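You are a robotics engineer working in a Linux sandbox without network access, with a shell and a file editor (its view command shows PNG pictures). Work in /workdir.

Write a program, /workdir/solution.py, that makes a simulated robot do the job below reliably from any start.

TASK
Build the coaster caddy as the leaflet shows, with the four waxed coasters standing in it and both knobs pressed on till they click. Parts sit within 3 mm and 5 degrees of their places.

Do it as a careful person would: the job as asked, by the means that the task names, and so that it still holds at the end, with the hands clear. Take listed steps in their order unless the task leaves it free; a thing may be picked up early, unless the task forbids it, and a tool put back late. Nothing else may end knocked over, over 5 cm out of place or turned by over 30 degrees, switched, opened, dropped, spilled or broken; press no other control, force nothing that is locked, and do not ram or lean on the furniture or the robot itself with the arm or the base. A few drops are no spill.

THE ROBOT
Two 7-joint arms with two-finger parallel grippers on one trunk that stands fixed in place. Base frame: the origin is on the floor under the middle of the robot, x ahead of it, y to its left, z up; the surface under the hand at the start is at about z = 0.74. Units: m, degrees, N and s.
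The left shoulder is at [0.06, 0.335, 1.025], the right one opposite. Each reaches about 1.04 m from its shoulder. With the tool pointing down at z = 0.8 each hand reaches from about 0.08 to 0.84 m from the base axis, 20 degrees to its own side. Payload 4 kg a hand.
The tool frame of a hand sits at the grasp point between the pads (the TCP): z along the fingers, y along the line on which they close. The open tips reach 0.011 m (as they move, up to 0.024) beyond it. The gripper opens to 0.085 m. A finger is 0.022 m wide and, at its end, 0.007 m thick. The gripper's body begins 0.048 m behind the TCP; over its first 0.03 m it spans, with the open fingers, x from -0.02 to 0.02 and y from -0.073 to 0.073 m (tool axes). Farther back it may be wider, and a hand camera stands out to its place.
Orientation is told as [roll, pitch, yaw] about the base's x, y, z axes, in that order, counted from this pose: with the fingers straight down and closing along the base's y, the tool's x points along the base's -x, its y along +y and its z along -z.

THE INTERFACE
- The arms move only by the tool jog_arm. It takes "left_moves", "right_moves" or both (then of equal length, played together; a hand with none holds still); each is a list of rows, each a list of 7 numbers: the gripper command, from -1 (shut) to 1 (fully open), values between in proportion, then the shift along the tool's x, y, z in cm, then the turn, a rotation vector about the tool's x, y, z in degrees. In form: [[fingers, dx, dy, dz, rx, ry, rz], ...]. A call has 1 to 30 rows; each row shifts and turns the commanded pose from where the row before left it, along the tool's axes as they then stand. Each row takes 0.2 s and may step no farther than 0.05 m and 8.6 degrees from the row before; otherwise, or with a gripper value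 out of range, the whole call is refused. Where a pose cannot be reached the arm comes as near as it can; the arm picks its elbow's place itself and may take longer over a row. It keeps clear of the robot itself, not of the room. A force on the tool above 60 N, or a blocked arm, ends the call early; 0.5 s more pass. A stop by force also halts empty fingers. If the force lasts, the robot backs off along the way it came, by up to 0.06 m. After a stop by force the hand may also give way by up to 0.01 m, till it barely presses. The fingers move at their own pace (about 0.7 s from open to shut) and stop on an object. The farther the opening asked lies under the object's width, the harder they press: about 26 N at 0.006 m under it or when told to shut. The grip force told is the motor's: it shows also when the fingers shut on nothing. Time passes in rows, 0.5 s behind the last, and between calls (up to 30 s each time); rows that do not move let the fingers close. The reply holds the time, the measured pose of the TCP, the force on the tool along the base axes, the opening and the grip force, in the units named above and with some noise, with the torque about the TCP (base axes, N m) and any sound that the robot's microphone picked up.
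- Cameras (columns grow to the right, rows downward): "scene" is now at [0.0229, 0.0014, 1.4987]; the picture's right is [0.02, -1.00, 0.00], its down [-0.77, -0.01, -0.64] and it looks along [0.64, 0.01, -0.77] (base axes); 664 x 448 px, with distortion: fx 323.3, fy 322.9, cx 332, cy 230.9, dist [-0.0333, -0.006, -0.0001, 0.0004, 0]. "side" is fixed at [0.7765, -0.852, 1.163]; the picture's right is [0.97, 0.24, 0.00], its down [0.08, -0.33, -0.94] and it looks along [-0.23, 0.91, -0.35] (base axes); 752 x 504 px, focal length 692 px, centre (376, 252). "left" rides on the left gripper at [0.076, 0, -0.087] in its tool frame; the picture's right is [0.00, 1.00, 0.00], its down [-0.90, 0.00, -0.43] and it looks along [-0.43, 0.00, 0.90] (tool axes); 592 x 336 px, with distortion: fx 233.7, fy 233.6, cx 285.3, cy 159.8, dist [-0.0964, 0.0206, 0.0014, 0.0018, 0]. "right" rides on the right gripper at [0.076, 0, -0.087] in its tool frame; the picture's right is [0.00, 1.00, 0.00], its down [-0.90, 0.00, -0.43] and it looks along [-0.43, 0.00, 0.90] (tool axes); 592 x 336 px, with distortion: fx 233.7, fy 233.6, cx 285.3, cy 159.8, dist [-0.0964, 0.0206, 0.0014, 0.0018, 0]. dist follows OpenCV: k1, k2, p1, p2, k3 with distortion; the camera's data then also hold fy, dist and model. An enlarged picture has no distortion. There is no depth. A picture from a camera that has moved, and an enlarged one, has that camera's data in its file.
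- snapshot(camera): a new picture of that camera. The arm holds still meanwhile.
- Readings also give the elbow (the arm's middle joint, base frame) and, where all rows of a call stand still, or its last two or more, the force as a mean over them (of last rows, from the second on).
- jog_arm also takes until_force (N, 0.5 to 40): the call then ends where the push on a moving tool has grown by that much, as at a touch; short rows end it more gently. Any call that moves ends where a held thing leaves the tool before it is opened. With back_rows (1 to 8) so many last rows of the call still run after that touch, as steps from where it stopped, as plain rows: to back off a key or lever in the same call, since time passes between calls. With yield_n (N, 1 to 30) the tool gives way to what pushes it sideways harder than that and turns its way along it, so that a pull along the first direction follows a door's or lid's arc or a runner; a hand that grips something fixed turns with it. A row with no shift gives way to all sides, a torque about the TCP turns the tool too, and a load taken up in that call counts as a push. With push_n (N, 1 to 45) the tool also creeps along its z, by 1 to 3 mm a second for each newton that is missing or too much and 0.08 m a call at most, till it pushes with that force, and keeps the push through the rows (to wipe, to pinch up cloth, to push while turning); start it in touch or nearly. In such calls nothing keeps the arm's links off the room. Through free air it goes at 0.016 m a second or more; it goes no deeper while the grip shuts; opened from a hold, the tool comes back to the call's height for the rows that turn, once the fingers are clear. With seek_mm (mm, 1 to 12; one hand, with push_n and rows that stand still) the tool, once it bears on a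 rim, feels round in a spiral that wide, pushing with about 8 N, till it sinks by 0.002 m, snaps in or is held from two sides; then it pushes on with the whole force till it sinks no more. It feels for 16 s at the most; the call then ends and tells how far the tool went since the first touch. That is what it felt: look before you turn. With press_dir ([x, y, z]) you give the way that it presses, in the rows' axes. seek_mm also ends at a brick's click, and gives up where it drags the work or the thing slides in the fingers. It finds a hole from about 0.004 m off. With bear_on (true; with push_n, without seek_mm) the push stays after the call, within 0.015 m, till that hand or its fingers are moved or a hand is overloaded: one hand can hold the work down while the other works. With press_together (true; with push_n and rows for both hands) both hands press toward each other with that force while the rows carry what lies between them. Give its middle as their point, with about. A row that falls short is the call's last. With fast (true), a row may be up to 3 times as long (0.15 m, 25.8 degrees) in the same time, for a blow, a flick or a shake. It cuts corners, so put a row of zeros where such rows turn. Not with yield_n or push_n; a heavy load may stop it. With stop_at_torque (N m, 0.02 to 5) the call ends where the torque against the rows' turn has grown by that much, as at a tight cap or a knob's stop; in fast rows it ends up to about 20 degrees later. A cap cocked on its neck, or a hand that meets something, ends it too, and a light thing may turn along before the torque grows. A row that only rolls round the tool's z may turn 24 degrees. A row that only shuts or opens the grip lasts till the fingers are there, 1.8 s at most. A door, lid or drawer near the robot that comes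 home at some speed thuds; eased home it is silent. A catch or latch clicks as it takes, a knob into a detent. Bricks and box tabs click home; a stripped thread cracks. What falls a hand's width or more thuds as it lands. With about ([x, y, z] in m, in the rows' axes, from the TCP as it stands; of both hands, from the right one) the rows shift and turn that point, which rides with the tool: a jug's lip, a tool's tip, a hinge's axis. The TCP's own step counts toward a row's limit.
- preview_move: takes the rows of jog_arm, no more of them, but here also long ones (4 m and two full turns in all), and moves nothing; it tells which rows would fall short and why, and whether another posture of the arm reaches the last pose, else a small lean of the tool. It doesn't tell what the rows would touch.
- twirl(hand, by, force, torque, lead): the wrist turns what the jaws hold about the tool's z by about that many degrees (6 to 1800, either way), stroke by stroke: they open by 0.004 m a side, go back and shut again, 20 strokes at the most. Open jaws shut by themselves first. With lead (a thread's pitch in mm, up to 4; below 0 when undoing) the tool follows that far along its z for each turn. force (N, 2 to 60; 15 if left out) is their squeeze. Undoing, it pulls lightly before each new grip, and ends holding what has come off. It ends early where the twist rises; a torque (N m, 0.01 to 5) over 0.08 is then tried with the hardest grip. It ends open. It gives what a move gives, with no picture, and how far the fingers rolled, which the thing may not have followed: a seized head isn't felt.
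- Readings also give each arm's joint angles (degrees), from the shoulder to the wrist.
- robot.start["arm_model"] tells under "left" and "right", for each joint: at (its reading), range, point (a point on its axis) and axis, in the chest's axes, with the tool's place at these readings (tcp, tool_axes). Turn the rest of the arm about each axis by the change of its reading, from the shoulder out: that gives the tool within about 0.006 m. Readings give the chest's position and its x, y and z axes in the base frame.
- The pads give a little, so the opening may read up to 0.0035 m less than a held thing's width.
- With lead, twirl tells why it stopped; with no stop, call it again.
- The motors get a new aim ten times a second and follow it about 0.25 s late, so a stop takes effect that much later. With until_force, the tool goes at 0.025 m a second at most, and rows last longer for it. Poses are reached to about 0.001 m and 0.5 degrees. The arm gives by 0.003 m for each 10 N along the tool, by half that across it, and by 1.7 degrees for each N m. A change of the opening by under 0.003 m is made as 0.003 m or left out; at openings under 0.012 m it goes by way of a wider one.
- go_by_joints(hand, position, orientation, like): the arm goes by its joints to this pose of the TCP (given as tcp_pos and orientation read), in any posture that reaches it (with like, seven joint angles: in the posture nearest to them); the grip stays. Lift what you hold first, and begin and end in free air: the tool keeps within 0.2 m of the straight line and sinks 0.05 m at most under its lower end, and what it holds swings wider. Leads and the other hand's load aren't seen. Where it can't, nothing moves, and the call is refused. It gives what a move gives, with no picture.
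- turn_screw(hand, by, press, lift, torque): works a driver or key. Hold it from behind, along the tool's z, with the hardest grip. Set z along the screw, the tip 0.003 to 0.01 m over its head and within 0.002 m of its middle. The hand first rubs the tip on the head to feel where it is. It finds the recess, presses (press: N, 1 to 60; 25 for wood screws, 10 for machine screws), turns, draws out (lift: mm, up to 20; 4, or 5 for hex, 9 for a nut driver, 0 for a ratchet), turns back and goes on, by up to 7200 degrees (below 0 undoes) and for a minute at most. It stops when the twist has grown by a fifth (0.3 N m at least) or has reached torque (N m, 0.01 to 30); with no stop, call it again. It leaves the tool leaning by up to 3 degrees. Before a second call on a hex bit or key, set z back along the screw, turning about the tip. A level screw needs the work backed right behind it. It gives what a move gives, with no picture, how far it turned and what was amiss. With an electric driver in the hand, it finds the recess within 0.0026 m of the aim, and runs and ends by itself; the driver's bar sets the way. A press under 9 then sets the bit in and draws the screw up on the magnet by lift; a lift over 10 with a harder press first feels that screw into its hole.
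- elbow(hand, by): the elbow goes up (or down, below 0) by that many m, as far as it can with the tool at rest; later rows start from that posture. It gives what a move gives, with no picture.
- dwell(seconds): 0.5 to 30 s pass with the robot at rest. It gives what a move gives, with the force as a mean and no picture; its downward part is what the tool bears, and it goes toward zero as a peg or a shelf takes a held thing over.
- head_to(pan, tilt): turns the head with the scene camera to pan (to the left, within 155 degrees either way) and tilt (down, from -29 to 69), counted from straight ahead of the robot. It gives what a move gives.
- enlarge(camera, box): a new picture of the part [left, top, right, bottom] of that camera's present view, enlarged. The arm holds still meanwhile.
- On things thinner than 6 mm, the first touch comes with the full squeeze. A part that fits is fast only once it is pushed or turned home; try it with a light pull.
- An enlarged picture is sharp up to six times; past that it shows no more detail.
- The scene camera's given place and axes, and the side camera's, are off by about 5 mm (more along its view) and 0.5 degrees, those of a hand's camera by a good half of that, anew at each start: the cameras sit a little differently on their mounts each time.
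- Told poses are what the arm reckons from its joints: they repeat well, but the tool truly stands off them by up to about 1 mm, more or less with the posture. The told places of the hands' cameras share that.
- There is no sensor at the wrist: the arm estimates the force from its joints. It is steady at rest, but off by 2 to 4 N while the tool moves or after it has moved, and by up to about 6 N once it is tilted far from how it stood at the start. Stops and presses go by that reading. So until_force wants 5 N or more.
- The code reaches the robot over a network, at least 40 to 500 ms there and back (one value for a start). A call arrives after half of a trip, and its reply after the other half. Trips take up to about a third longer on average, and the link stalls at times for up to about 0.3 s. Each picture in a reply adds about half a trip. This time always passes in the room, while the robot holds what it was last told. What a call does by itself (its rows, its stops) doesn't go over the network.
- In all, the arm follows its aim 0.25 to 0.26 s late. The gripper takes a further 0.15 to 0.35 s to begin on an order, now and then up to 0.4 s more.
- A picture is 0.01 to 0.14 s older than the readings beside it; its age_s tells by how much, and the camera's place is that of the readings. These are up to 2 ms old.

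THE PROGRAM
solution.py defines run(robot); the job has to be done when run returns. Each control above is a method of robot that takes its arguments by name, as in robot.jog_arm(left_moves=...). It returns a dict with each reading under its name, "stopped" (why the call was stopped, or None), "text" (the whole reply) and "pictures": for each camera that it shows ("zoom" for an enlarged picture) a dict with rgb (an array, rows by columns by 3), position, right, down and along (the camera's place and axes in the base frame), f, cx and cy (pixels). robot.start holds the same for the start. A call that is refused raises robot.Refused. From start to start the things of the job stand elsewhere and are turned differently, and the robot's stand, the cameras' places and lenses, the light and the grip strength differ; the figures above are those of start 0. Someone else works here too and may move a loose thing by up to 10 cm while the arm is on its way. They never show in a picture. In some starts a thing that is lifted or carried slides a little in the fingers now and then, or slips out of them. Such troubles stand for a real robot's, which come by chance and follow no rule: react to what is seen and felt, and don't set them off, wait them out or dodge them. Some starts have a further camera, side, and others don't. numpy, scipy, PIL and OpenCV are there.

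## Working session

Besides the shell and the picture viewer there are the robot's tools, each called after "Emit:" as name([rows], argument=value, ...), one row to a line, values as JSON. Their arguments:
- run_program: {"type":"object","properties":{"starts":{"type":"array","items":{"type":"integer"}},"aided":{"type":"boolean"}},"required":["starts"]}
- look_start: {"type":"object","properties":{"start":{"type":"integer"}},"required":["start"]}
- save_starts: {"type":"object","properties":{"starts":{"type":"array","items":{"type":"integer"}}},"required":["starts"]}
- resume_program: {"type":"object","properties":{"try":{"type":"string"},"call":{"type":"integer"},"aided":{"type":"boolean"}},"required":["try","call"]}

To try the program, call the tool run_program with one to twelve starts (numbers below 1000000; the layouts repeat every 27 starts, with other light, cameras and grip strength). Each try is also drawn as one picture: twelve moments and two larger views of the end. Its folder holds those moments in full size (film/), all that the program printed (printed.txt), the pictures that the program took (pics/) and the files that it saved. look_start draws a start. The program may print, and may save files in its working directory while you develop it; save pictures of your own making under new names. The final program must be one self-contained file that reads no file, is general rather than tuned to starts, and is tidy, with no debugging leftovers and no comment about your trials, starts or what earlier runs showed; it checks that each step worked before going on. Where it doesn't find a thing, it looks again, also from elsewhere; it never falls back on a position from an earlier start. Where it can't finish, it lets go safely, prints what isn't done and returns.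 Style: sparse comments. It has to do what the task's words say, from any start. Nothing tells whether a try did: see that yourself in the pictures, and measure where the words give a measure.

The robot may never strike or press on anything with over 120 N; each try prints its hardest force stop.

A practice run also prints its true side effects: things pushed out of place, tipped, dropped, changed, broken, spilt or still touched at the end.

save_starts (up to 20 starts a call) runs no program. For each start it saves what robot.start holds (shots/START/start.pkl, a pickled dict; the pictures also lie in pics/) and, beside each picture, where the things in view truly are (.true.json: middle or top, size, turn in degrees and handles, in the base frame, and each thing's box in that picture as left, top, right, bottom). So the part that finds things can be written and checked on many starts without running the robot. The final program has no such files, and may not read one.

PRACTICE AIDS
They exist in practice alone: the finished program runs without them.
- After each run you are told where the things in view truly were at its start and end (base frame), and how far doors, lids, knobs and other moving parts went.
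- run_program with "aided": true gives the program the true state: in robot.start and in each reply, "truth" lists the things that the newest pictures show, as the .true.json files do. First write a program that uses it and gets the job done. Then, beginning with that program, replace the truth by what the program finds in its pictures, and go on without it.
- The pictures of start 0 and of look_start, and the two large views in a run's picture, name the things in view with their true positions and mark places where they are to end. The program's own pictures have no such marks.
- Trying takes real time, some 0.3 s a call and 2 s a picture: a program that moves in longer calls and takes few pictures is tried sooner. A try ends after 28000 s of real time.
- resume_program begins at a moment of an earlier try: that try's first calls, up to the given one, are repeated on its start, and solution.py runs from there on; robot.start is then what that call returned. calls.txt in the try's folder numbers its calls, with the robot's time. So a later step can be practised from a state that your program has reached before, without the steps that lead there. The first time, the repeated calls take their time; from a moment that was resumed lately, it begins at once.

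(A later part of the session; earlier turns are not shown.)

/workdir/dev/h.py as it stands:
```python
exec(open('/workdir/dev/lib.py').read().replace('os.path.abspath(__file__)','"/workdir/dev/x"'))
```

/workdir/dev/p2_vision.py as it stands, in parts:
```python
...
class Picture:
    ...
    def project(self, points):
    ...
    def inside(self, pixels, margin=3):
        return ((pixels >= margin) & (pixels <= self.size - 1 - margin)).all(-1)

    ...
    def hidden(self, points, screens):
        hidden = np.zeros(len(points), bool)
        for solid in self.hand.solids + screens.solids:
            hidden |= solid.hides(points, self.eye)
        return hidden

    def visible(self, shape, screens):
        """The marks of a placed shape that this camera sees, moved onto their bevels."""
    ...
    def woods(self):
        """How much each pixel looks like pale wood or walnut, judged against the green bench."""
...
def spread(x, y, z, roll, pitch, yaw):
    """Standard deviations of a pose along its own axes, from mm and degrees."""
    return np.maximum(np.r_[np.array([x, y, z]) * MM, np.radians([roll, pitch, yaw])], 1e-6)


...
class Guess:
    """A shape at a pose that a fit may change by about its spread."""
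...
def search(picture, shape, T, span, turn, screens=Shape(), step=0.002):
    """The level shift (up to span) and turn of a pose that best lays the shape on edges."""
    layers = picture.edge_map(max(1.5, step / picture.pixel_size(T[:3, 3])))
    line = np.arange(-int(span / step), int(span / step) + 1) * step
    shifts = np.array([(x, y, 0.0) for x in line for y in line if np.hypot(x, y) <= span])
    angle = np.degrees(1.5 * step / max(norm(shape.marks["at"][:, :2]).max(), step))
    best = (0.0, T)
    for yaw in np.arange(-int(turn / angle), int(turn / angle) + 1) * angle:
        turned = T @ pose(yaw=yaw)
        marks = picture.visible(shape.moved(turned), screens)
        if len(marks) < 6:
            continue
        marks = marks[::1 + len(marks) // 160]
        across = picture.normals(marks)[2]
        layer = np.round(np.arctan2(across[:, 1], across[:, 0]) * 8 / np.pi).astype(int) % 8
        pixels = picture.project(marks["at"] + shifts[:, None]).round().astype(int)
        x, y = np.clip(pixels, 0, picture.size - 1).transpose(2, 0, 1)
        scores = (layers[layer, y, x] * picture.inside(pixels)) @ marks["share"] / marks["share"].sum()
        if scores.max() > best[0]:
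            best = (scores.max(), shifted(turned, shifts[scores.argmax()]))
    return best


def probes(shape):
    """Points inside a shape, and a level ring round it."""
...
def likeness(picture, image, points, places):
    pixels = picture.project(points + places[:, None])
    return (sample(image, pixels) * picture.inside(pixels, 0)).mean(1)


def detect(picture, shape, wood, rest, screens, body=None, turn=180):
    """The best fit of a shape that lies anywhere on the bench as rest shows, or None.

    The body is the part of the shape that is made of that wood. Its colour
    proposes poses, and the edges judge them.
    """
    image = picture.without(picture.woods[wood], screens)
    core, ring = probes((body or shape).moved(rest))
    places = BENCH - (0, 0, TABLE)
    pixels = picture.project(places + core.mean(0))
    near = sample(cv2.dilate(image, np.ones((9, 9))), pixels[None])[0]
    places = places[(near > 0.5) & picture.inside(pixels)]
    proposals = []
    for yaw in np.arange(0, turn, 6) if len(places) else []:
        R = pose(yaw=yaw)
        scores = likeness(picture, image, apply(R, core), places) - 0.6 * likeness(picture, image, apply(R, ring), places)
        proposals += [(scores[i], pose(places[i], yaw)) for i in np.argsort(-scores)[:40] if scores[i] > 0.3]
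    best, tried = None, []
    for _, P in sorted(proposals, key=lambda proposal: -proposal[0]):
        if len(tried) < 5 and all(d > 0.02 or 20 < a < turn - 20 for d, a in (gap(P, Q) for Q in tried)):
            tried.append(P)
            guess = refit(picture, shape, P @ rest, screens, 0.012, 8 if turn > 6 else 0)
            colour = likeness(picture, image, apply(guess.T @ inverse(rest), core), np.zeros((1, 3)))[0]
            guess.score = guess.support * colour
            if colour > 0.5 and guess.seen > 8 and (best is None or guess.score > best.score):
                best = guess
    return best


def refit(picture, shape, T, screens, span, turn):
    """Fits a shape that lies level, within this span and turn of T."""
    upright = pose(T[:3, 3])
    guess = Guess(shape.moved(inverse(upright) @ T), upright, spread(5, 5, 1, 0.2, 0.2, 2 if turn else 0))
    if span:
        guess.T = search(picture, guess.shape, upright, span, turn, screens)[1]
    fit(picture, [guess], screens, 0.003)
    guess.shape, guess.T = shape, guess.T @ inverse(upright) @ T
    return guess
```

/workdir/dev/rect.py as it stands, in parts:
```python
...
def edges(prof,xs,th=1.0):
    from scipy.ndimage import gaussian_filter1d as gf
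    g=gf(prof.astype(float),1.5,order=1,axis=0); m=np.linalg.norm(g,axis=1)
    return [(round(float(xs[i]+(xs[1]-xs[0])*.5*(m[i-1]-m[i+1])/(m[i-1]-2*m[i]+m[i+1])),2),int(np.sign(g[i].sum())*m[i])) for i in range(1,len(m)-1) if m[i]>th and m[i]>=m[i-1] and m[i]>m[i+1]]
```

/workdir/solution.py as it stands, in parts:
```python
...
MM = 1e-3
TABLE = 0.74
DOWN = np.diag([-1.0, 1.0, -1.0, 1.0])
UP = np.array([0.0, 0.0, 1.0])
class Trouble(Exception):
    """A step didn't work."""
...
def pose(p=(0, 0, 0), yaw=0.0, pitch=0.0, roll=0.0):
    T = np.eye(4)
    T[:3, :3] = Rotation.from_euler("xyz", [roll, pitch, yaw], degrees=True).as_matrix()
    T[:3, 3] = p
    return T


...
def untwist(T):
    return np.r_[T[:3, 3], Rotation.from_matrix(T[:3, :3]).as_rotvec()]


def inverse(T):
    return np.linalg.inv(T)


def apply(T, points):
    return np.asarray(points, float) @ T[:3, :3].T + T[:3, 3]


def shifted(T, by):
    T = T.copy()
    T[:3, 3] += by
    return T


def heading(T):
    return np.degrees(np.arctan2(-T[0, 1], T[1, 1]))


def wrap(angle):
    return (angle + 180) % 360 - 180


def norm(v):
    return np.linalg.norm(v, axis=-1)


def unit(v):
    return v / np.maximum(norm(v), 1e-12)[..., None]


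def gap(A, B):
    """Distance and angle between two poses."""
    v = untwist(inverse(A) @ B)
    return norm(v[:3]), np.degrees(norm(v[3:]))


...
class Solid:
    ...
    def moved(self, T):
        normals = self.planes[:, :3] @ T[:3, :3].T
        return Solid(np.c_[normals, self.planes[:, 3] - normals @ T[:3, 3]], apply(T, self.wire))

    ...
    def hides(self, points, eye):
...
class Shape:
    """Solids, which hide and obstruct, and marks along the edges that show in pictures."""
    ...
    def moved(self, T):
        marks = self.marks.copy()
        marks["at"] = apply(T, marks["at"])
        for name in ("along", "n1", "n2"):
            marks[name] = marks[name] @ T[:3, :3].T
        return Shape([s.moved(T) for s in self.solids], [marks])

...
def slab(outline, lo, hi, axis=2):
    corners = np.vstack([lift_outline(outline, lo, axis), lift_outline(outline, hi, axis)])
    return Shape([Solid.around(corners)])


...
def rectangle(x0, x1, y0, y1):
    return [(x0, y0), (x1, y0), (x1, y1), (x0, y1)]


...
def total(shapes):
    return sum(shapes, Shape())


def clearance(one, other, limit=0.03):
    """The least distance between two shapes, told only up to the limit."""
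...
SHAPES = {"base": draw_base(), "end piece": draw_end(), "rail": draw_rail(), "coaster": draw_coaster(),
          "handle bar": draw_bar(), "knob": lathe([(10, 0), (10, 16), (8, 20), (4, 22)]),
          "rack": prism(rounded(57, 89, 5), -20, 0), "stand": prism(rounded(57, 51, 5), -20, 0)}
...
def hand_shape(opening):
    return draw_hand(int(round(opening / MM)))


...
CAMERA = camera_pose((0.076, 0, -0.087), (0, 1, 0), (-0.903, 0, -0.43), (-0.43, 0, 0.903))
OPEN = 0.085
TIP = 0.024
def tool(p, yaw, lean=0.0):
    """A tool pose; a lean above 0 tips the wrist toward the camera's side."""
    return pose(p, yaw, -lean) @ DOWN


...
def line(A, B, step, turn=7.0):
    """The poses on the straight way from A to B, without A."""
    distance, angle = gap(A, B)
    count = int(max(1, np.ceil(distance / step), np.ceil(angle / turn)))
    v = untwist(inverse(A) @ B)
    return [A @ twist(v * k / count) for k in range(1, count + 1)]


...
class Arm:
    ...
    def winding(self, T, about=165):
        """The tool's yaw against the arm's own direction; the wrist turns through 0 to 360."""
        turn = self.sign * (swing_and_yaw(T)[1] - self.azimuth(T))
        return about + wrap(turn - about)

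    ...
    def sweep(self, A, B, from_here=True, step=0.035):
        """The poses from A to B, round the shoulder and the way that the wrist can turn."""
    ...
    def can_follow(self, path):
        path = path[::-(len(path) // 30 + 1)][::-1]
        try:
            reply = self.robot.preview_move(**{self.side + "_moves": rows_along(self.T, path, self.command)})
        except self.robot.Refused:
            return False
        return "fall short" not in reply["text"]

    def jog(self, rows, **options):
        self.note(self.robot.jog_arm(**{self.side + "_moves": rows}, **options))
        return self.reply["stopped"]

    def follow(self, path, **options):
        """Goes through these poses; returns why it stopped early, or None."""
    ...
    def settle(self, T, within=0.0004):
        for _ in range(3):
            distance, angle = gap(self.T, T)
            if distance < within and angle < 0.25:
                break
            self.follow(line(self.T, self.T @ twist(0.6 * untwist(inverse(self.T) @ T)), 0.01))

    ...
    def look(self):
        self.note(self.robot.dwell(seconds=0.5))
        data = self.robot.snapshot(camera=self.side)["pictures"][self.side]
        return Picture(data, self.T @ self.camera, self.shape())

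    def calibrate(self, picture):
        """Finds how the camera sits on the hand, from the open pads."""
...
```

```bash
cd /workdir; python3 - <<'E'
s=open('dev/p2_vision.py').read()
s=s.replace('''    """The level shift (up to span) and turn of a pose that best lays the shape on edges."""''','''    """The shift in T's own x and y, and the turn about its z, that best lay the shape on edges."""''')
s=s.replace('''    shifts = np.array([(x, y, 0.0) for x in line for y in line if np.hypot(x, y) <= span])''','''    shifts = np.array([(x, y, 0.0) for x in line for y in line if np.hypot(x, y) <= span]) @ T[:3, :3].T''')
s=s.replace('''    line = np.arange(-int(span / step), int(span / step) + 1) * step
''','''    grid = np.arange(-int(span / step), int(span / step) + 1) * step
''').replace('for x in line for y in line','for x in grid for y in grid')
s=s.replace('''            if colour > 0.5 and guess.seen > 8 and (best is None or guess.score > best.score):''','''            if guess.seen > 8 and guess.score > (best.score if best else 0.4):''')
s=s.replace('''    guess.shape, guess.T = shape, guess.T @ inverse(upright) @ T
''','''    guess.shape, guess.T = shape, pose((*guess.T[:2, 3], T[2, 3]), heading(guess.T)) @ inverse(upright) @ T
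''').replace('spread(5, 5, 1, 0.2, 0.2, 2 if turn else 0)','spread(5, 5, 0.7, 0.2, 0.2, 2 if turn else 0)')
open('dev/p2_vision.py','w').write(s)
E
cat > dev/p4_kit.py <<'E'


# ---------------------------------------------------------------- the steps of the leaflet

@dataclass(eq=False)
class Kind:
    name: str
    wood: str
    width: float  # between the fingers
    seats: list  # on the base
    hover: float  # this far over its seat it is still free
    grips: list  # (cost, tool pose in the part's frame)
    turns: tuple = (0, 180)
    tilts: tuple = (0,)

    @property
    def shape(self):
        return SHAPES[self.name]


def grip_at(x, z, yaw, lean):
    """The tool pose with the middle of the finger tips at x, z (mm) of a part."""
    T = pose(yaw=yaw) @ tool((x * MM, 0, z * MM), 0, lean)
    return shifted(T, -TIP * T[:3, 2])


def lean_cost(lean, best=0):
    return abs(lean - best) / 40 + (0.3 if lean < 0 else 0)


def low_grips(floor, yaws):
    return [(lean_cost(lean), grip_at(3 * np.sin(np.radians(lean)), floor + 8 * abs(np.sin(np.radians(lean))), yaw, lean))
            for yaw in yaws for lean in (0, 12, 24, 36, -12, -24, -36)]


END = Kind("end piece", "pale", 0.012, [pose((x * MM, 0, 0), 90) for x in (-66, 66)], 0.026,
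           [(lean_cost(lean), grip_at(20 * np.sin(np.radians(lean)), 99, yaw, lean))
            for yaw in (0, 180) for lean in (0, 12, 22, 32, -12, -22, -32)])
RAIL = Kind("rail", "walnut", 0.010, [pose((0, y * MM, 0.016)) for y in (-55, 55)], 0.036, low_grips(5, (0, 180)))
COASTER = Kind("coaster", "pale", 0.015, [pose((x * MM, 0, -0.014), 90) for x in (-39, -13, 13, 39)], 0.062,
               [(lean_cost(lean, 25), grip_at(x, 80, yaw, lean)) for yaw in (0, 180)
                for x, lean in ((-33, 30), (-35, 20), (-36, 10), (0, 0), (33, -30), (35, -20))], tilts=(0, -2, 2))
BAR = Kind("handle bar", "walnut", 0.026, [pose((0, 0, 0.132))], 0.036, low_grips(2.5, (0, 180)))
KNOB = Kind("knob", "walnut", 0.020, [pose((x * MM, 0, 0.144)) for x in (-66, 66)], 0.034, low_grips(4, range(0, 360, 30)),
            turns=tuple(range(0, 360, 30)))
STEPS = [END, RAIL, COASTER, BAR, KNOB]
HOLDERS = {"rack": (COASTER, [pose((0, y * MM, -0.015)) for y in (-69, -23, 23, 69)]),
           "stand": (END, [pose((0, y * MM, 0)) for y in (-32, 32)])}


@dataclass(eq=False)
class Part:
    kind: Kind
    T: np.ndarray
    rough: bool = True

    def placed(self):
        return self.kind.shape.moved(self.T)


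class Bench:
    """What is known of the things on the bench."""

    def __init__(self):
        self.base = None
        self.rough = {"base", "rack", "stand"}
        self.fixed = {}
        self.keep_off = Shape()
        self.loose = []
        self.fitted = []  # parts with their poses on the base

    def caddy(self, without=None):
        return SHAPES["base"] + total(part.placed() for part in self.fitted if part is not without)

    def free_seats(self, kind):
        taken = [part.T for part in self.fitted if part.kind is kind]
        return [S for S in kind.seats if all(gap(S, T)[0] > 0.005 for T in taken)]

    def missing(self, kind):
        return len(self.free_seats(kind)) - sum(part.kind is kind for part in self.loose)

    def things(self, *without):
        """The shapes of all that is known, but for those parts and names."""
        shapes = [SHAPES[name].moved(T) for name, T in self.fixed.items() if name not in without]
        shapes += [part.placed() for part in self.loose if part not in without]
        if self.base is not None and "base" not in without:
            shapes.append(self.caddy().moved(self.base))
        return total(shapes)

    def lay_out(self, picture):
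        """Finds the base, the holders with their parts, and the leaflet."""
        self.base, self.fixed, self.loose = None, {}, []
        if not self.find_base(picture):
            return False
        for name, (kind, slots) in HOLDERS.items():
            body = total(kind.shape.moved(S) for S in slots)
            found = detect(picture, SHAPES[name] + body, kind.wood, pose((0, 0, TABLE + 0.02)), self.things(), body)
            if not found:
                return False
            self.fixed[name] = found.T
            self.loose += [Part(kind, found.T @ S) for S in slots]
        along = self.fixed["stand"][:3, 3] - self.fixed["rack"][:3, 3]
        for part in self.loose:
            if part.T[:3, 1] @ along > 0:  # the cork faces away from the stand
                part.T = part.T @ pose(yaw=180)
        row = pose((*self.fixed["stand"][:2, 3], TABLE), np.degrees(np.arctan2(along[1], along[0])))
        self.fixed["leaflet"] = search(picture, SHAPES["leaflet"], row @ pose((-0.225, 0.103, 0)), 0.09, 6,
                                       self.things(), 0.004)[1]
        # Beyond the stand are the hoses, valves and sign of another job; behind the bench is a wall.
        zones = [(165, 500, -220, 50, 16), (160, 500, 50, 200, 130), (190, 500, 160, 200, 420), (-600, 500, 320, 360, 600)]
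        self.keep_off = total(slab(rectangle(*zone[:4]), 0, zone[4]) for zone in zones).moved(row)
        return True

    def find_base(self, picture):
        found = detect(picture, self.caddy(), "pale", pose((0, 0, TABLE + 0.02)), self.things("base"), SHAPES["base"],
                       360 if self.fitted else 180)
        if found:
            self.base = found.T
        return bool(found)

    def find_loose(self, picture, rough):
        for kind in (BAR, RAIL, KNOB):
            for _ in range(self.missing(kind)):
                found = detect(picture, kind.shape, kind.wood, pose((0, 0, TABLE)), self.things(), turn=6 if kind is KNOB else 180)
                if not found:
                    break
                self.loose.append(Part(kind, found.T, rough))

    def check_base(self, picture, screens=Shape()):
        """Follows the caddy in a hand's picture; False if it should show there and doesn't."""
        screens = screens + self.things("base")
        if len(picture.visible(self.caddy().moved(self.base), screens)) < 80:
            return True
        for span in (0.025,) if "base" in self.rough else (0.0, 0.025):
            found = refit(picture, self.caddy(), self.base, screens, span, 6)
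            if found.support > 0.5:
                self.base = found.T
                self.rough.discard("base")
                return True
        return self.find_base(picture)

    def check_holders(self, picture):
        for name, (kind, _) in HOLDERS.items():
            T = self.fixed[name]
            parts = [part for part in self.loose if part.kind is kind and part.rough]
            shape = SHAPES[name] + total(part.placed() for part in parts).moved(inverse(T))
            screens = self.things(name, *parts)
            if name in self.rough and len(picture.visible(shape.moved(T), screens)) > 150:
                found = refit(picture, shape, T, screens, 0.022, 4)
                if found.support > 0.5:
                    self.fixed[name] = found.T
                    self.rough.discard(name)
                    for part in parts:
                        part.T, part.rough = found.T @ inverse(T) @ part.T, False

    def check_part(self, picture, part):
        screens = self.things(part)
        for span in (0.025,) if part.rough else (0.0, 0.012):
            found = refit(picture, part.kind.shape, part.T, screens, span, 0 if part.kind is KNOB else 8)
            if found.seen > 8 and found.support * wood_share(picture, found.placed(), part.kind.wood, screens) > 0.42:
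                part.T, part.rough = found.T, False
                return True
        return False

    def update(self, picture, wanted=None):
        """Follows all that a hand's picture shows well, and drops what is no longer there."""
        self.check_holders(picture)
        base_seen = self.check_base(picture)
        for part in list(self.loose):
            if part is wanted or (part.kind.wood == "walnut" and shown(picture, part.placed(), self.things(part)) > 0.8):
                if not self.check_part(picture, part):
                    self.loose.remove(part)
        self.find_loose(picture, False)
        return base_seen
E
cat >> dev/p2_vision.py <<'E'


def shown(picture, shape, screens):
    """The share of a placed shape that nothing hides."""
    core = probes(shape)[0]
    return np.mean(picture.inside(picture.project(core), 10) & ~picture.hidden(core, screens))


def wood_share(picture, shape, wood, screens):
    core = probes(shape)[0]
    core = core[picture.inside(picture.project(core)) & ~picture.hidden(core, screens)]
    return likeness(picture, picture.woods[wood], core, np.zeros((1, 3)))[0] if len(core) > 5 else 0.0
E
cat > dev/p5_job.py <<'E'


# ---------------------------------------------------------------- the job

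LOW_THINGS = slab(rectangle(100, 1100, -700, 500), 700, TABLE / MM + 12)


def raised(T, by):
    return shifted(T, by * UP)


def between_pads(G):
    """A part's pose in the tool frame, as flat jaws leave it."""
    G = G.copy()
    G[1, 3] = 0.0
    side = np.sign(G[1, 1])
    x = unit(G[:3, 0] * [1, 0, 1])
    G[:3, :3] = np.transpose([x, (0, side, 0), np.cross(x, (0, side, 0))])
    return G


@dataclass
class Plan:
    arm: Arm
    part: Part
    grip: np.ndarray  # the tool in the part's frame
    seat: np.ndarray  # the part on the base
    tilt: float
    cost: float


class Job:
    def __init__(self, robot):
        self.robot = robot
        self.arms = [Arm(robot, side) for side in ("left", "right")]
        self.bench = Bench()
        self.held = None  # (arm, part, the part's pose in the tool frame)

    # -------- moving

    def route(self, arm, A, B, body, obstacles, margin, from_here=True):
        """A path that rises from A, no higher than it must, and ends straight over B."""
        obstacles = obstacles + self.bench.keep_off + LOW_THINGS
        for level in min(A[2, 3], B[2, 3]) + np.arange(0, 0.31, 0.025):
            start, end = (raised(T, max(0.0, level - T[2, 3])) for T in (A, B))
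            across = arm.sweep(start, end, from_here)
            if all(clearance(body.moved(T), obstacles, margin) >= margin for T in [across[-1], start] + across[:-1]):
                return line(A, start, 0.02) + across
        return None

    def travel(self, arm, B):
        for other in self.arms:
            if other is not arm:
                self.park(other)
        path = self.route(arm, arm.T, B, hand_shape(OPEN), self.bench.things(), 0.03)
        if not path:
            raise Trouble("there is no free way for the hand")
        rise = next(i for i, T in enumerate(path + [B @ pose((1, 0, 0))]) if norm(T[:2, 3] - arm.T[:2, 3]) > 0.001)
        self.move(arm, path[:rise])
        arm.command = 1.0
        self.move(arm, path[rise:])

    def move(self, arm, path, **options):
        stopped = arm.follow(path, **options)
        self.check_hold()
        if stopped:
            raise Trouble(f"the {arm.side} hand was stopped: {stopped}")

    def park(self, arm):
        if gap(arm.T, arm.rest)[0] > 0.03:
            if self.bench.base is None:
                up = raised(arm.T, max(0.0, 1.08 - arm.T[2, 3]))
                path = line(arm.T, up, 0.03) + arm.sweep(up, arm.rest)
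            else:
                path = self.route(arm, arm.T, arm.rest, hand_shape(arm.width), self.bench.things(), 0.03)
            if not path:
                raise Trouble("there is no free way for the hand")
            self.move(arm, path)

    def check_hold(self):
        if self.held and self.held[0].width < self.held[1].kind.width - 0.005:
            name, self.held = self.held[1].kind.name, None
            raise Trouble(f"the {name} slipped out")

    # -------- looking

    def overview(self, pan=-8, tilt=56):
        for arm in self.arms:
            self.park(arm)
        self.robot.head_to(pan=pan, tilt=tilt)
        whole = Picture(self.robot.snapshot(camera="scene")["pictures"]["scene"])
        corners = whole.project(np.array([(0.18, 0.38, TABLE), (0.18, -0.6, TABLE), (0.8, 0.45, 1.03), (0.95, -0.5, 1.0)]))
        box = np.clip([corners.min(0), corners.max(0)], 0, whole.size).astype(int).ravel().tolist()
        return Picture(self.robot.enlarge(camera="scene", box=box)["pictures"]["zoom"])

    def survey(self):
        for arm in self.arms:
            arm.calibrate(Picture(self.robot.start["pictures"][arm.side], arm.T @ CAMERA))
        for pan, tilt in ((-8, 56), (5, 50), (-20, 62)):
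            picture = self.overview(pan, tilt)
            if self.bench.lay_out(picture):
                self.bench.find_loose(picture, True)
                return
        raise Trouble("the kit wasn't found")

    # -------- planning

    def seat_choices(self, kind):
        seats = self.bench.free_seats(kind)
        done = [part.T for part in self.bench.fitted if part.kind is kind]
        if kind is COASTER:  # along the row, all facing one way
            seats = [min(seats, key=lambda S: min(gap(S, T)[0] for T in done))] if done else [seats[0], seats[-1]]
        for S, turn, tilt in product(seats, kind.turns, kind.tilts):
            seat = S @ pose(yaw=turn)
            yield seat, tilt, 5.0 * (kind is COASTER and bool(done) and gap(seat, done[0])[1] > 90) + abs(tilt) / 20

    def goal(self, plan, base):
        return base @ plan.seat @ pose(roll=plan.tilt)

    def room(self, T, opening, obstacles):
        """How much room the hand has at T and straight over it."""
        return min(clearance(hand_shape(opening).moved(raised(T, z)), obstacles, 0.012) for z in (0, 0.015, 0.035, 0.06, 0.1, 0.15))

    def plans(self, kind):
        """The ways to fit a part of this kind, with the best first."""
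        bench = self.bench
        part = min((part for part in bench.loose if part.kind is kind), key=lambda part: gap(part.T, bench.base)[0])
        around = bench.things(part) + bench.keep_off
        strain = lambda arm, T: max(arm.strain(T), arm.strain(raised(T, 0.08)))
        found = []
        for arm, (grip_cost, grip) in product(self.arms, kind.grips):
            take = part.T @ grip
            if strain(arm, take) > 1.1:
                continue
            room = self.room(take, kind.width + 0.016, around)
            if room < 0.0:
                continue
            cost = grip_cost + strain(arm, take) ** 2 + 2 * (1 - room / 0.012) ** 2
            cost += gap(arm.T, take)[0] / 2 + abs(arm.winding(take) - 180 + arm.joints[6]) / 900
            for seat, tilt, seat_cost in self.seat_choices(kind):
                plan = Plan(arm, part, grip, seat, tilt, cost + seat_cost)
                put = self.goal(plan, bench.base) @ grip
                plan.cost += strain(arm, put) ** 2 + abs(arm.winding(put) - arm.winding(take)) / 600 - gap(take, put)[0]
                if strain(arm, put) <= 1.1:
                    found.append(plan)
        found = sorted(found, key=lambda plan: plan.cost)[:80]
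        for plan in found:
            room = self.room(self.goal(plan, bench.base) @ plan.grip, kind.width + 0.004, around)
            plan.cost += 2 * (1 - room / 0.012) ** 2 + 100 * (room < -0.004)
        return sorted((plan for plan in found if plan.cost < 100), key=lambda plan: plan.cost)

    def carry_route(self, plan, A, G, from_here):
        kind, bench = plan.part.kind, self.bench
        body = hand_shape(kind.width) + kind.shape.moved(G)
        B = raised(self.goal(plan, bench.base) @ inverse(G), kind.hover)
        path = self.route(plan.arm, raised(A, 0.03), B, body, bench.things(plan.part), 0.014, from_here)
        return path and line(A, raised(A, 0.03), 0.005) + path

    def choose(self, kind):
        for plan in self.plans(kind)[:12]:
            arm, take = plan.arm, plan.part.T @ plan.grip
            to = self.route(arm, arm.T, raised(take, 0.06), hand_shape(OPEN), self.bench.things(), 0.03)
            on = to and self.carry_route(plan, take, inverse(plan.grip), False)
            if on and arm.can_follow(to + [take] + on + [self.goal(plan, self.bench.base) @ plan.grip]):
                return plan
        raise Trouble(f"the {kind.name} can't be reached")

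    # -------- the steps

    def approach(self, kind):
        """Brings a hand over a part of this kind that it has just seen."""
        for _ in range(4):
            if not any(part.kind is kind for part in self.bench.loose):
                self.look_for(kind)
            plan = self.choose(kind)
            before = plan.part.T
            self.travel(plan.arm, raised(before @ plan.grip, 0.06))
            if not self.bench.update(plan.arm.look(), plan.part):
                self.look_for_base()
            elif plan.part in self.bench.loose and gap(before, plan.part.T)[0] < 0.03:
                around = self.bench.things(plan.part) + self.bench.keep_off
                if self.room(plan.part.T @ plan.grip, kind.width + 0.016, around) > 0.0:
                    return plan
        raise Trouble(f"no {kind.name} was found to take")

    def look_for(self, kind):
        self.bench.find_loose(self.overview(), True)
        if not any(part.kind is kind for part in self.bench.loose):
            raise Trouble(f"no {kind.name} was found")

    def look_for_base(self):
        if not self.bench.find_base(self.overview()):
            raise Trouble("the base wasn't found")
        self.bench.rough.add("base")

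    def take(self, plan):
        arm, part = plan.arm, plan.part
        T = part.T @ plan.grip
        arm.command = 2 * (part.kind.width + 0.016) / OPEN - 1
        over = raised(T, arm.T[2, 3] - T[2, 3])
        self.move(arm, line(arm.T, over, 0.01) + [over] * 3)
        self.move(arm, line(arm.T, T, 0.005), until_force=10)
        arm.settle(T, 0.0008)
        arm.grip(0.0)
        if not -0.004 < arm.width - part.kind.width < 0.002:
            raise Trouble(f"the fingers didn't close on the {part.kind.name}")
        self.bench.loose.remove(part)
        G = inverse(arm.T) @ part.T
        if part.kind is KNOB:
            G[1, 3] = 0.0
        self.held = (arm, part, G if part.kind is KNOB else between_pads(G))

    def sight(self):
        """Measures the held part and the caddy in one picture."""
        arm, part, G = self.held
        picture = arm.look()
        self.check_hold()
        pad = pose((0, 0, 0.012), roll=90)
        shape, screens = part.kind.shape.moved(inverse(pad) @ G), self.bench.things()
        guess = fit(picture, [Guess(shape, arm.T @ pad, spread(2, 0.7, 0.4, 0.4, 0.3, 0 if part.kind is KNOB else 1.5))], screens, 0.003)
        self.held = (arm, part, inverse(arm.T) @ guess.T @ inverse(pad) @ G)
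        if not self.bench.check_base(picture, guess.placed()):
            raise Trouble("the caddy isn't where it was")

    def aim(self, plan):
        """The tool pose that seats the held part."""
        arm, part, G = self.held
        goal = self.goal(plan, self.bench.base)
        T = goal @ inverse(G)
        flat = goal @ inverse(G if part.kind is KNOB else between_pads(G))
        return shifted(flat, T[:3, 3] - flat[:3, 3]) if False else shifted(flat, goal[:3, 3] - (flat @ G)[:3, 3])

    def insert(self, plan):
        arm, kind = plan.arm, plan.part.kind
        for _ in range(4):
            self.sight()
            hover = raised(self.aim(plan), kind.hover)
            distance, angle = gap(arm.T, hover)
            if distance < 0.006 and angle < 2:
                break
            over = raised(hover, max(0.0, arm.T[2, 3] - hover[2, 3]))
            self.move(arm, line(arm.T, over, 0.01, 3) + [over])
            self.move(arm, line(over, hover, 0.005), until_force=8)
        T = self.aim(plan)
        near = raised(T, kind.hover - 0.006)
        self.move(arm, line(arm.T, near, 0.002, 0.5))
        arm.settle(near)
        arm.follow(line(near, raised(T, -0.002), 0.002), until_force=7)
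        self.check_hold()
        short = arm.T[2, 3] - T[2, 3]
        if kind is KNOB:
            down = (-UP @ arm.T[:3, :3]).tolist()
            arm.jog([[arm.command] + [0.0] * 6] * 15, push_n=30, press_dir=down)
            short = arm.T[2, 3] - T[2, 3]
        if short > 0.002:
            raise Trouble(f"the {kind.name} didn't go home")

    def let_go(self, plan):
        arm, part, _ = self.held
        self.held = None
        arm.grip(part.kind.width + (0.005 if part.kind is COASTER else 0.012))
        part.T = plan.seat
        self.bench.fitted.append(part)
        self.move(arm, line(arm.T, raised(arm.T, 0.07), 0.008))

    def confirm(self, plan):
        plan.arm.grip(0.05)
        picture = plan.arm.look()
        self.bench.check_base(picture)
        screens = self.bench.things("base") + self.bench.caddy(plan.part).moved(self.bench.base)
        guess = Guess(plan.part.kind.shape, self.bench.base @ plan.seat, spread(0.7, 0.7, 4, 0.5, 1, 0.5))
        fit(picture, [guess], screens, 0.004)
        return guess

    def fit_one(self, kind):
        plan = self.approach(kind)
        self.take(plan)
        path = self.carry_route(plan, plan.arm.T, self.held[2], True)
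        if not path:
            raise Trouble(f"there is no free way for the {kind.name}")
        self.move(plan.arm, path)
        self.insert(plan)
        self.let_go(plan)
        self.confirm(plan)

    def build(self):
        self.survey()
        for kind in STEPS:
            while self.bench.free_seats(kind):
                self.fit_one(kind)
        for arm in self.arms:
            self.park(arm)


def run(robot):
    job = Job(robot)
    try:
        job.build()
    except Trouble as trouble:
        print("Not done:", trouble)
E
cat > dev/dbg.py <<'E'


# ---- development hooks (not part of the final program)
import pickle, time, traceback
_L = open("log.txt", "w")
_T0 = time.time()
np.set_printoptions(precision=2, suppress=True, linewidth=220)
def LOG(*a):
    print("%4.0f" % (time.time() - _T0), *a, file=_L, flush=True)
def _show(v): return np.r_[v[:3] * 1000, np.degrees(v[3:])]
def _p(T): return "(%.1f %.1f %.1f | %s)" % (*(T[:3, 3] * 1000), np.round(Rotation.from_matrix(T[:3, :3]).as_euler("xyz", degrees=True), 1))
_N = [0, 0]
_JOB = [None]
class _Spy:
    def __init__(s, robot):
        s._r = robot; s.start = robot.start; s.Refused = robot.Refused; s.truth = robot.start.get("truth")
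    def __getattr__(s, name):
        f = getattr(s._r, name)
        def call(**k):
            _N[0] += 1
            try:
                r = f(**k)
            except s.Refused as e:
                LOG("  #%d" % _N[0], name, "REFUSED", e); raise
            if name == "jog_arm":
                side = "left" if "left_moves" in k else "right"
                extra = {a: b for a, b in k.items() if not a.endswith("moves")}
                known = ("clock", "left_", "right_", "chest", "head")
                rest = [l for l in r["text"].split("\n") if l.strip() and not l.startswith(known) and not l.startswith("truth")]
                LOG("  #%d t%.0f" % (_N[0], r["clock"]), side[0], len(k[side + "_moves"]), extra or "", r[side + "_tcp_pos"], r[side + "_orientation"], "F", r[side + "_force"], "w", r[side + "_gripper_width"], "J", np.round(r[side + "_joint angles"]).astype(int), " ".join(rest)[:400])
            elif name == "preview_move":
                LOG("  #%d" % _N[0], "preview", r["text"][:160].replace("\n", " "))
            elif name in ("snapshot", "enlarge"):
                s.truth = r.get("truth")
                LOG("  #%d" % _N[0], name, k.get("camera"))
            return r
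        return call
def _wrap(cls, name, after):
    f = getattr(cls, name)
    def g(self, *a, **k):
        r = f(self, *a, **k); after(self, r, *a); return r
    setattr(cls, name, g)
def _state(tag, picture):
    job = _JOB[0]; b = job.bench
    st = dict(tag=tag, call=_N[0], data=picture.data, T=picture.T, hand=[(a.side, a.T, a.width) for a in job.arms], base=b.base, fixed=dict(b.fixed), rough=set(b.rough),
              loose=[(p.kind.name, p.T, p.rough) for p in b.loose], fitted=[(p.kind.name, p.T) for p in b.fitted],
              held=job.held and (job.held[0].side, job.held[1].kind.name, job.held[2]), truth=job.robot.truth)
    pickle.dump(st, open("p%03d.pkl" % _N[0], "wb"))
_wrap(Arm, "look", lambda s, r: _state(s.side, r))
_wrap(Job, "overview", lambda s, r, *a: _state("scene", r))
_wrap(Arm, "calibrate", lambda s, r, *a: LOG("calibrate", s.side, round(r, 2), _show(untwist(inverse(CAMERA) @ s.camera))))
_wrap(Job, "choose", lambda s, r, *a: LOG("PLAN", r.part.kind.name, r.arm.side, "cost %.2f" % r.cost, "part", _p(r.part.T), "grip", _p(r.grip @ DOWN), "seat", _p(r.seat), r.tilt))
_fit = fit
def fit(picture, guesses, *a, **k):
    r = _fit(picture, guesses, *a, **k)
    import sys
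    caller = sys._getframe(1).f_code.co_name
    if caller == "refit": caller = sys._getframe(2).f_code.co_name
    if caller not in ("detect", "<genexpr>"):
        LOG("    fit", caller, "sup %.2f n %d" % (r.support, r.seen), "chg", _show(r.change), "err", _show(r.error), _p(r.T))
    return r
def _truth(s, r, *a):
    for t in s.robot.truth or []:
        if "caddy" in t["name"] and "leaflet" not in t["name"] or "waxed" in t["name"]:
            b = s.bench.base
            if norm(np.array(t["centre"][:2]) - b[:2, 3]) < 0.09:
                LOG("      true", t["name"], np.round(apply(inverse(b), t["centre"]) * 1000, 1), "yaw", round(wrap(t["yaw"] - heading(b)), 1), "tilt", t["tilt"])
_wrap(Job, "confirm", _truth)
_init = Job.__init__
def _init2(self, robot):
    _JOB[0] = self; _init(self, robot)
Job.__init__ = _init2
_tinit = Trouble.__init__
Trouble.__init__ = lambda s, *a: (LOG("TROUBLE", *a), _tinit(s, *a))[1]
_run = run
def run(robot):
    _run(_Spy(robot))
    LOG("end")
E
cat > mk.sh <<'E'
#!/bin/sh
# ./mk.sh [final]
cd /workdir
if [ "$1" = final ]; then cat dev/p[0-9]_*.py > solution.py; else cat dev/p[0-9]_*.py dev/dbg.py > solution.py; fi
python3 -m py_compile solution.py && wc -l solution.py
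E
chmod +x mk.sh; ./mk.sh
cat > tmp/a.py <<'E'
exec(open('dev/h.py').read())
class Rb:
    Refused=KeyError
    def preview_move(s,**k): return {'text':''}
for f in ['runs/010_start27/log.pkl','runs/011_start28/log.pkl']:
    r=Rb(); r.start=pickle.load(open('shots/0/start.pkl','rb'))
    job=Job(r); p=Picture(pickle.load(open(f,'rb'))[1][0]); b=job.bench
    print(b.lay_out(p)); b.find_loose(p,True)
    for a in job.arms: a.T=a.rest
    for kind in STEPS:
        while b.free_seats(kind):
            t=time.time(); plan=job.choose(kind); take=plan.part.T@plan.grip
            path=job.carry_route(plan,take,inverse(plan.grip),False)
            print(kind.name,plan.arm.side,'%.2f %.1fs'%(plan.cost,time.time()-t),'lean %.0f'%np.degrees(np.arcsin(-take[2,0]*-1)),'wind %.0f %.0f'%(plan.arm.winding(take),plan.arm.winding(path[-1])),'rise %.0f'%((max(T[2,3] for T in path)-take[2,3])*1000),plan.seat[:3,3]*1000,plan.tilt)
            b.loose.remove(plan.part); plan.part.T=plan.seat; b.fitted.append(plan.part)
E
python3 tmp/a.py
```

```text
1280 solution.py
True
end piece right 1.45 0.2s lean 22 wind 148 167 rise 51 [66.  0.  0.] 0
end piece right 1.62 0.1s lean 32 wind 141 153 rise 51 [-66.   0.   0.] 0
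rail right 0.45 0.5s lean 0 wind 69 73 rise 105 [ 0. 55. 16.] 0
rail left 1.01 0.4s lean 12 wind 211 158 rise 205 [  0. -55.  16.] 0
coaster left 1.64 0.8s lean -20 wind 84 86 rise 205 [ 39.   0. -14.] 2
coaster left 2.91 0.6s lean -30 wind 90 91 rise 205 [ 13.   0. -14.] 2
coaster left 3.20 0.6s lean -30 wind 90 91 rise 205 [-13.   0. -14.] 2
coaster right 3.61 0.7s lean -30 wind 15 333 rise 205 [-39.   0. -14.] 2
handle bar left 1.45 0.4s lean 24 wind 179 160 rise 205 [  0.   0. 132.] 0
knob left 1.25 2.8s lean 0 wind 45 42 rise 198 [ 66.   0. 144.] 0
knob right 1.91 0.6s lean -24 wind 8 11 rise 198 [-66.   0. 144.] 0
True
end piece right 0.19 0.6s lean 0 wind 16 32 rise 51 [66.  0.  0.] 0
end piece right 0.22 0.3s lean 0 wind 8 18 rise 51 [-66.   0.   0.] 0Traceback (most recent call last):
  File "/workdir/tmp/a.py", line 12, in <module>
    t=time.time(); plan=job.choose(kind); take=plan.part.T@plan.grip
                        ~~~~~~~~~~^^^^^^
  File "/workdir/dev/p5_job.py", line 166, in choose
    raise Trouble(f"the {kind.name} can't be reached")
Trouble: the rail can't be reached
```

```bash
cd /workdir; ls; wc -l dev/*.py; cat mk.sh
```

```text
__pycache__
dev
mk.sh
pics
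runs
shots
solution.py
start0
tmp
   22 dev/collect.py
   78 dev/dbg.py
    1 dev/h.py
   30 dev/lib.py
   54 dev/mini.py
   13 dev/mont.py
  311 dev/p1_geom.py
  282 dev/p2_vision.py
  135 dev/p3_arm.py
  174 dev/p4_kit.py
  300 dev/p5_job.py
   26 dev/rect.py
 1426 total
#!/bin/sh
# ./mk.sh [final]
cd /workdir
if [ "$1" = final ]; then cat dev/p[0-9]_*.py > solution.py; else cat dev/p[0-9]_*.py dev/dbg.py > solution.py; fi
python3 -m py_compile solution.py && wc -l solution.py
```

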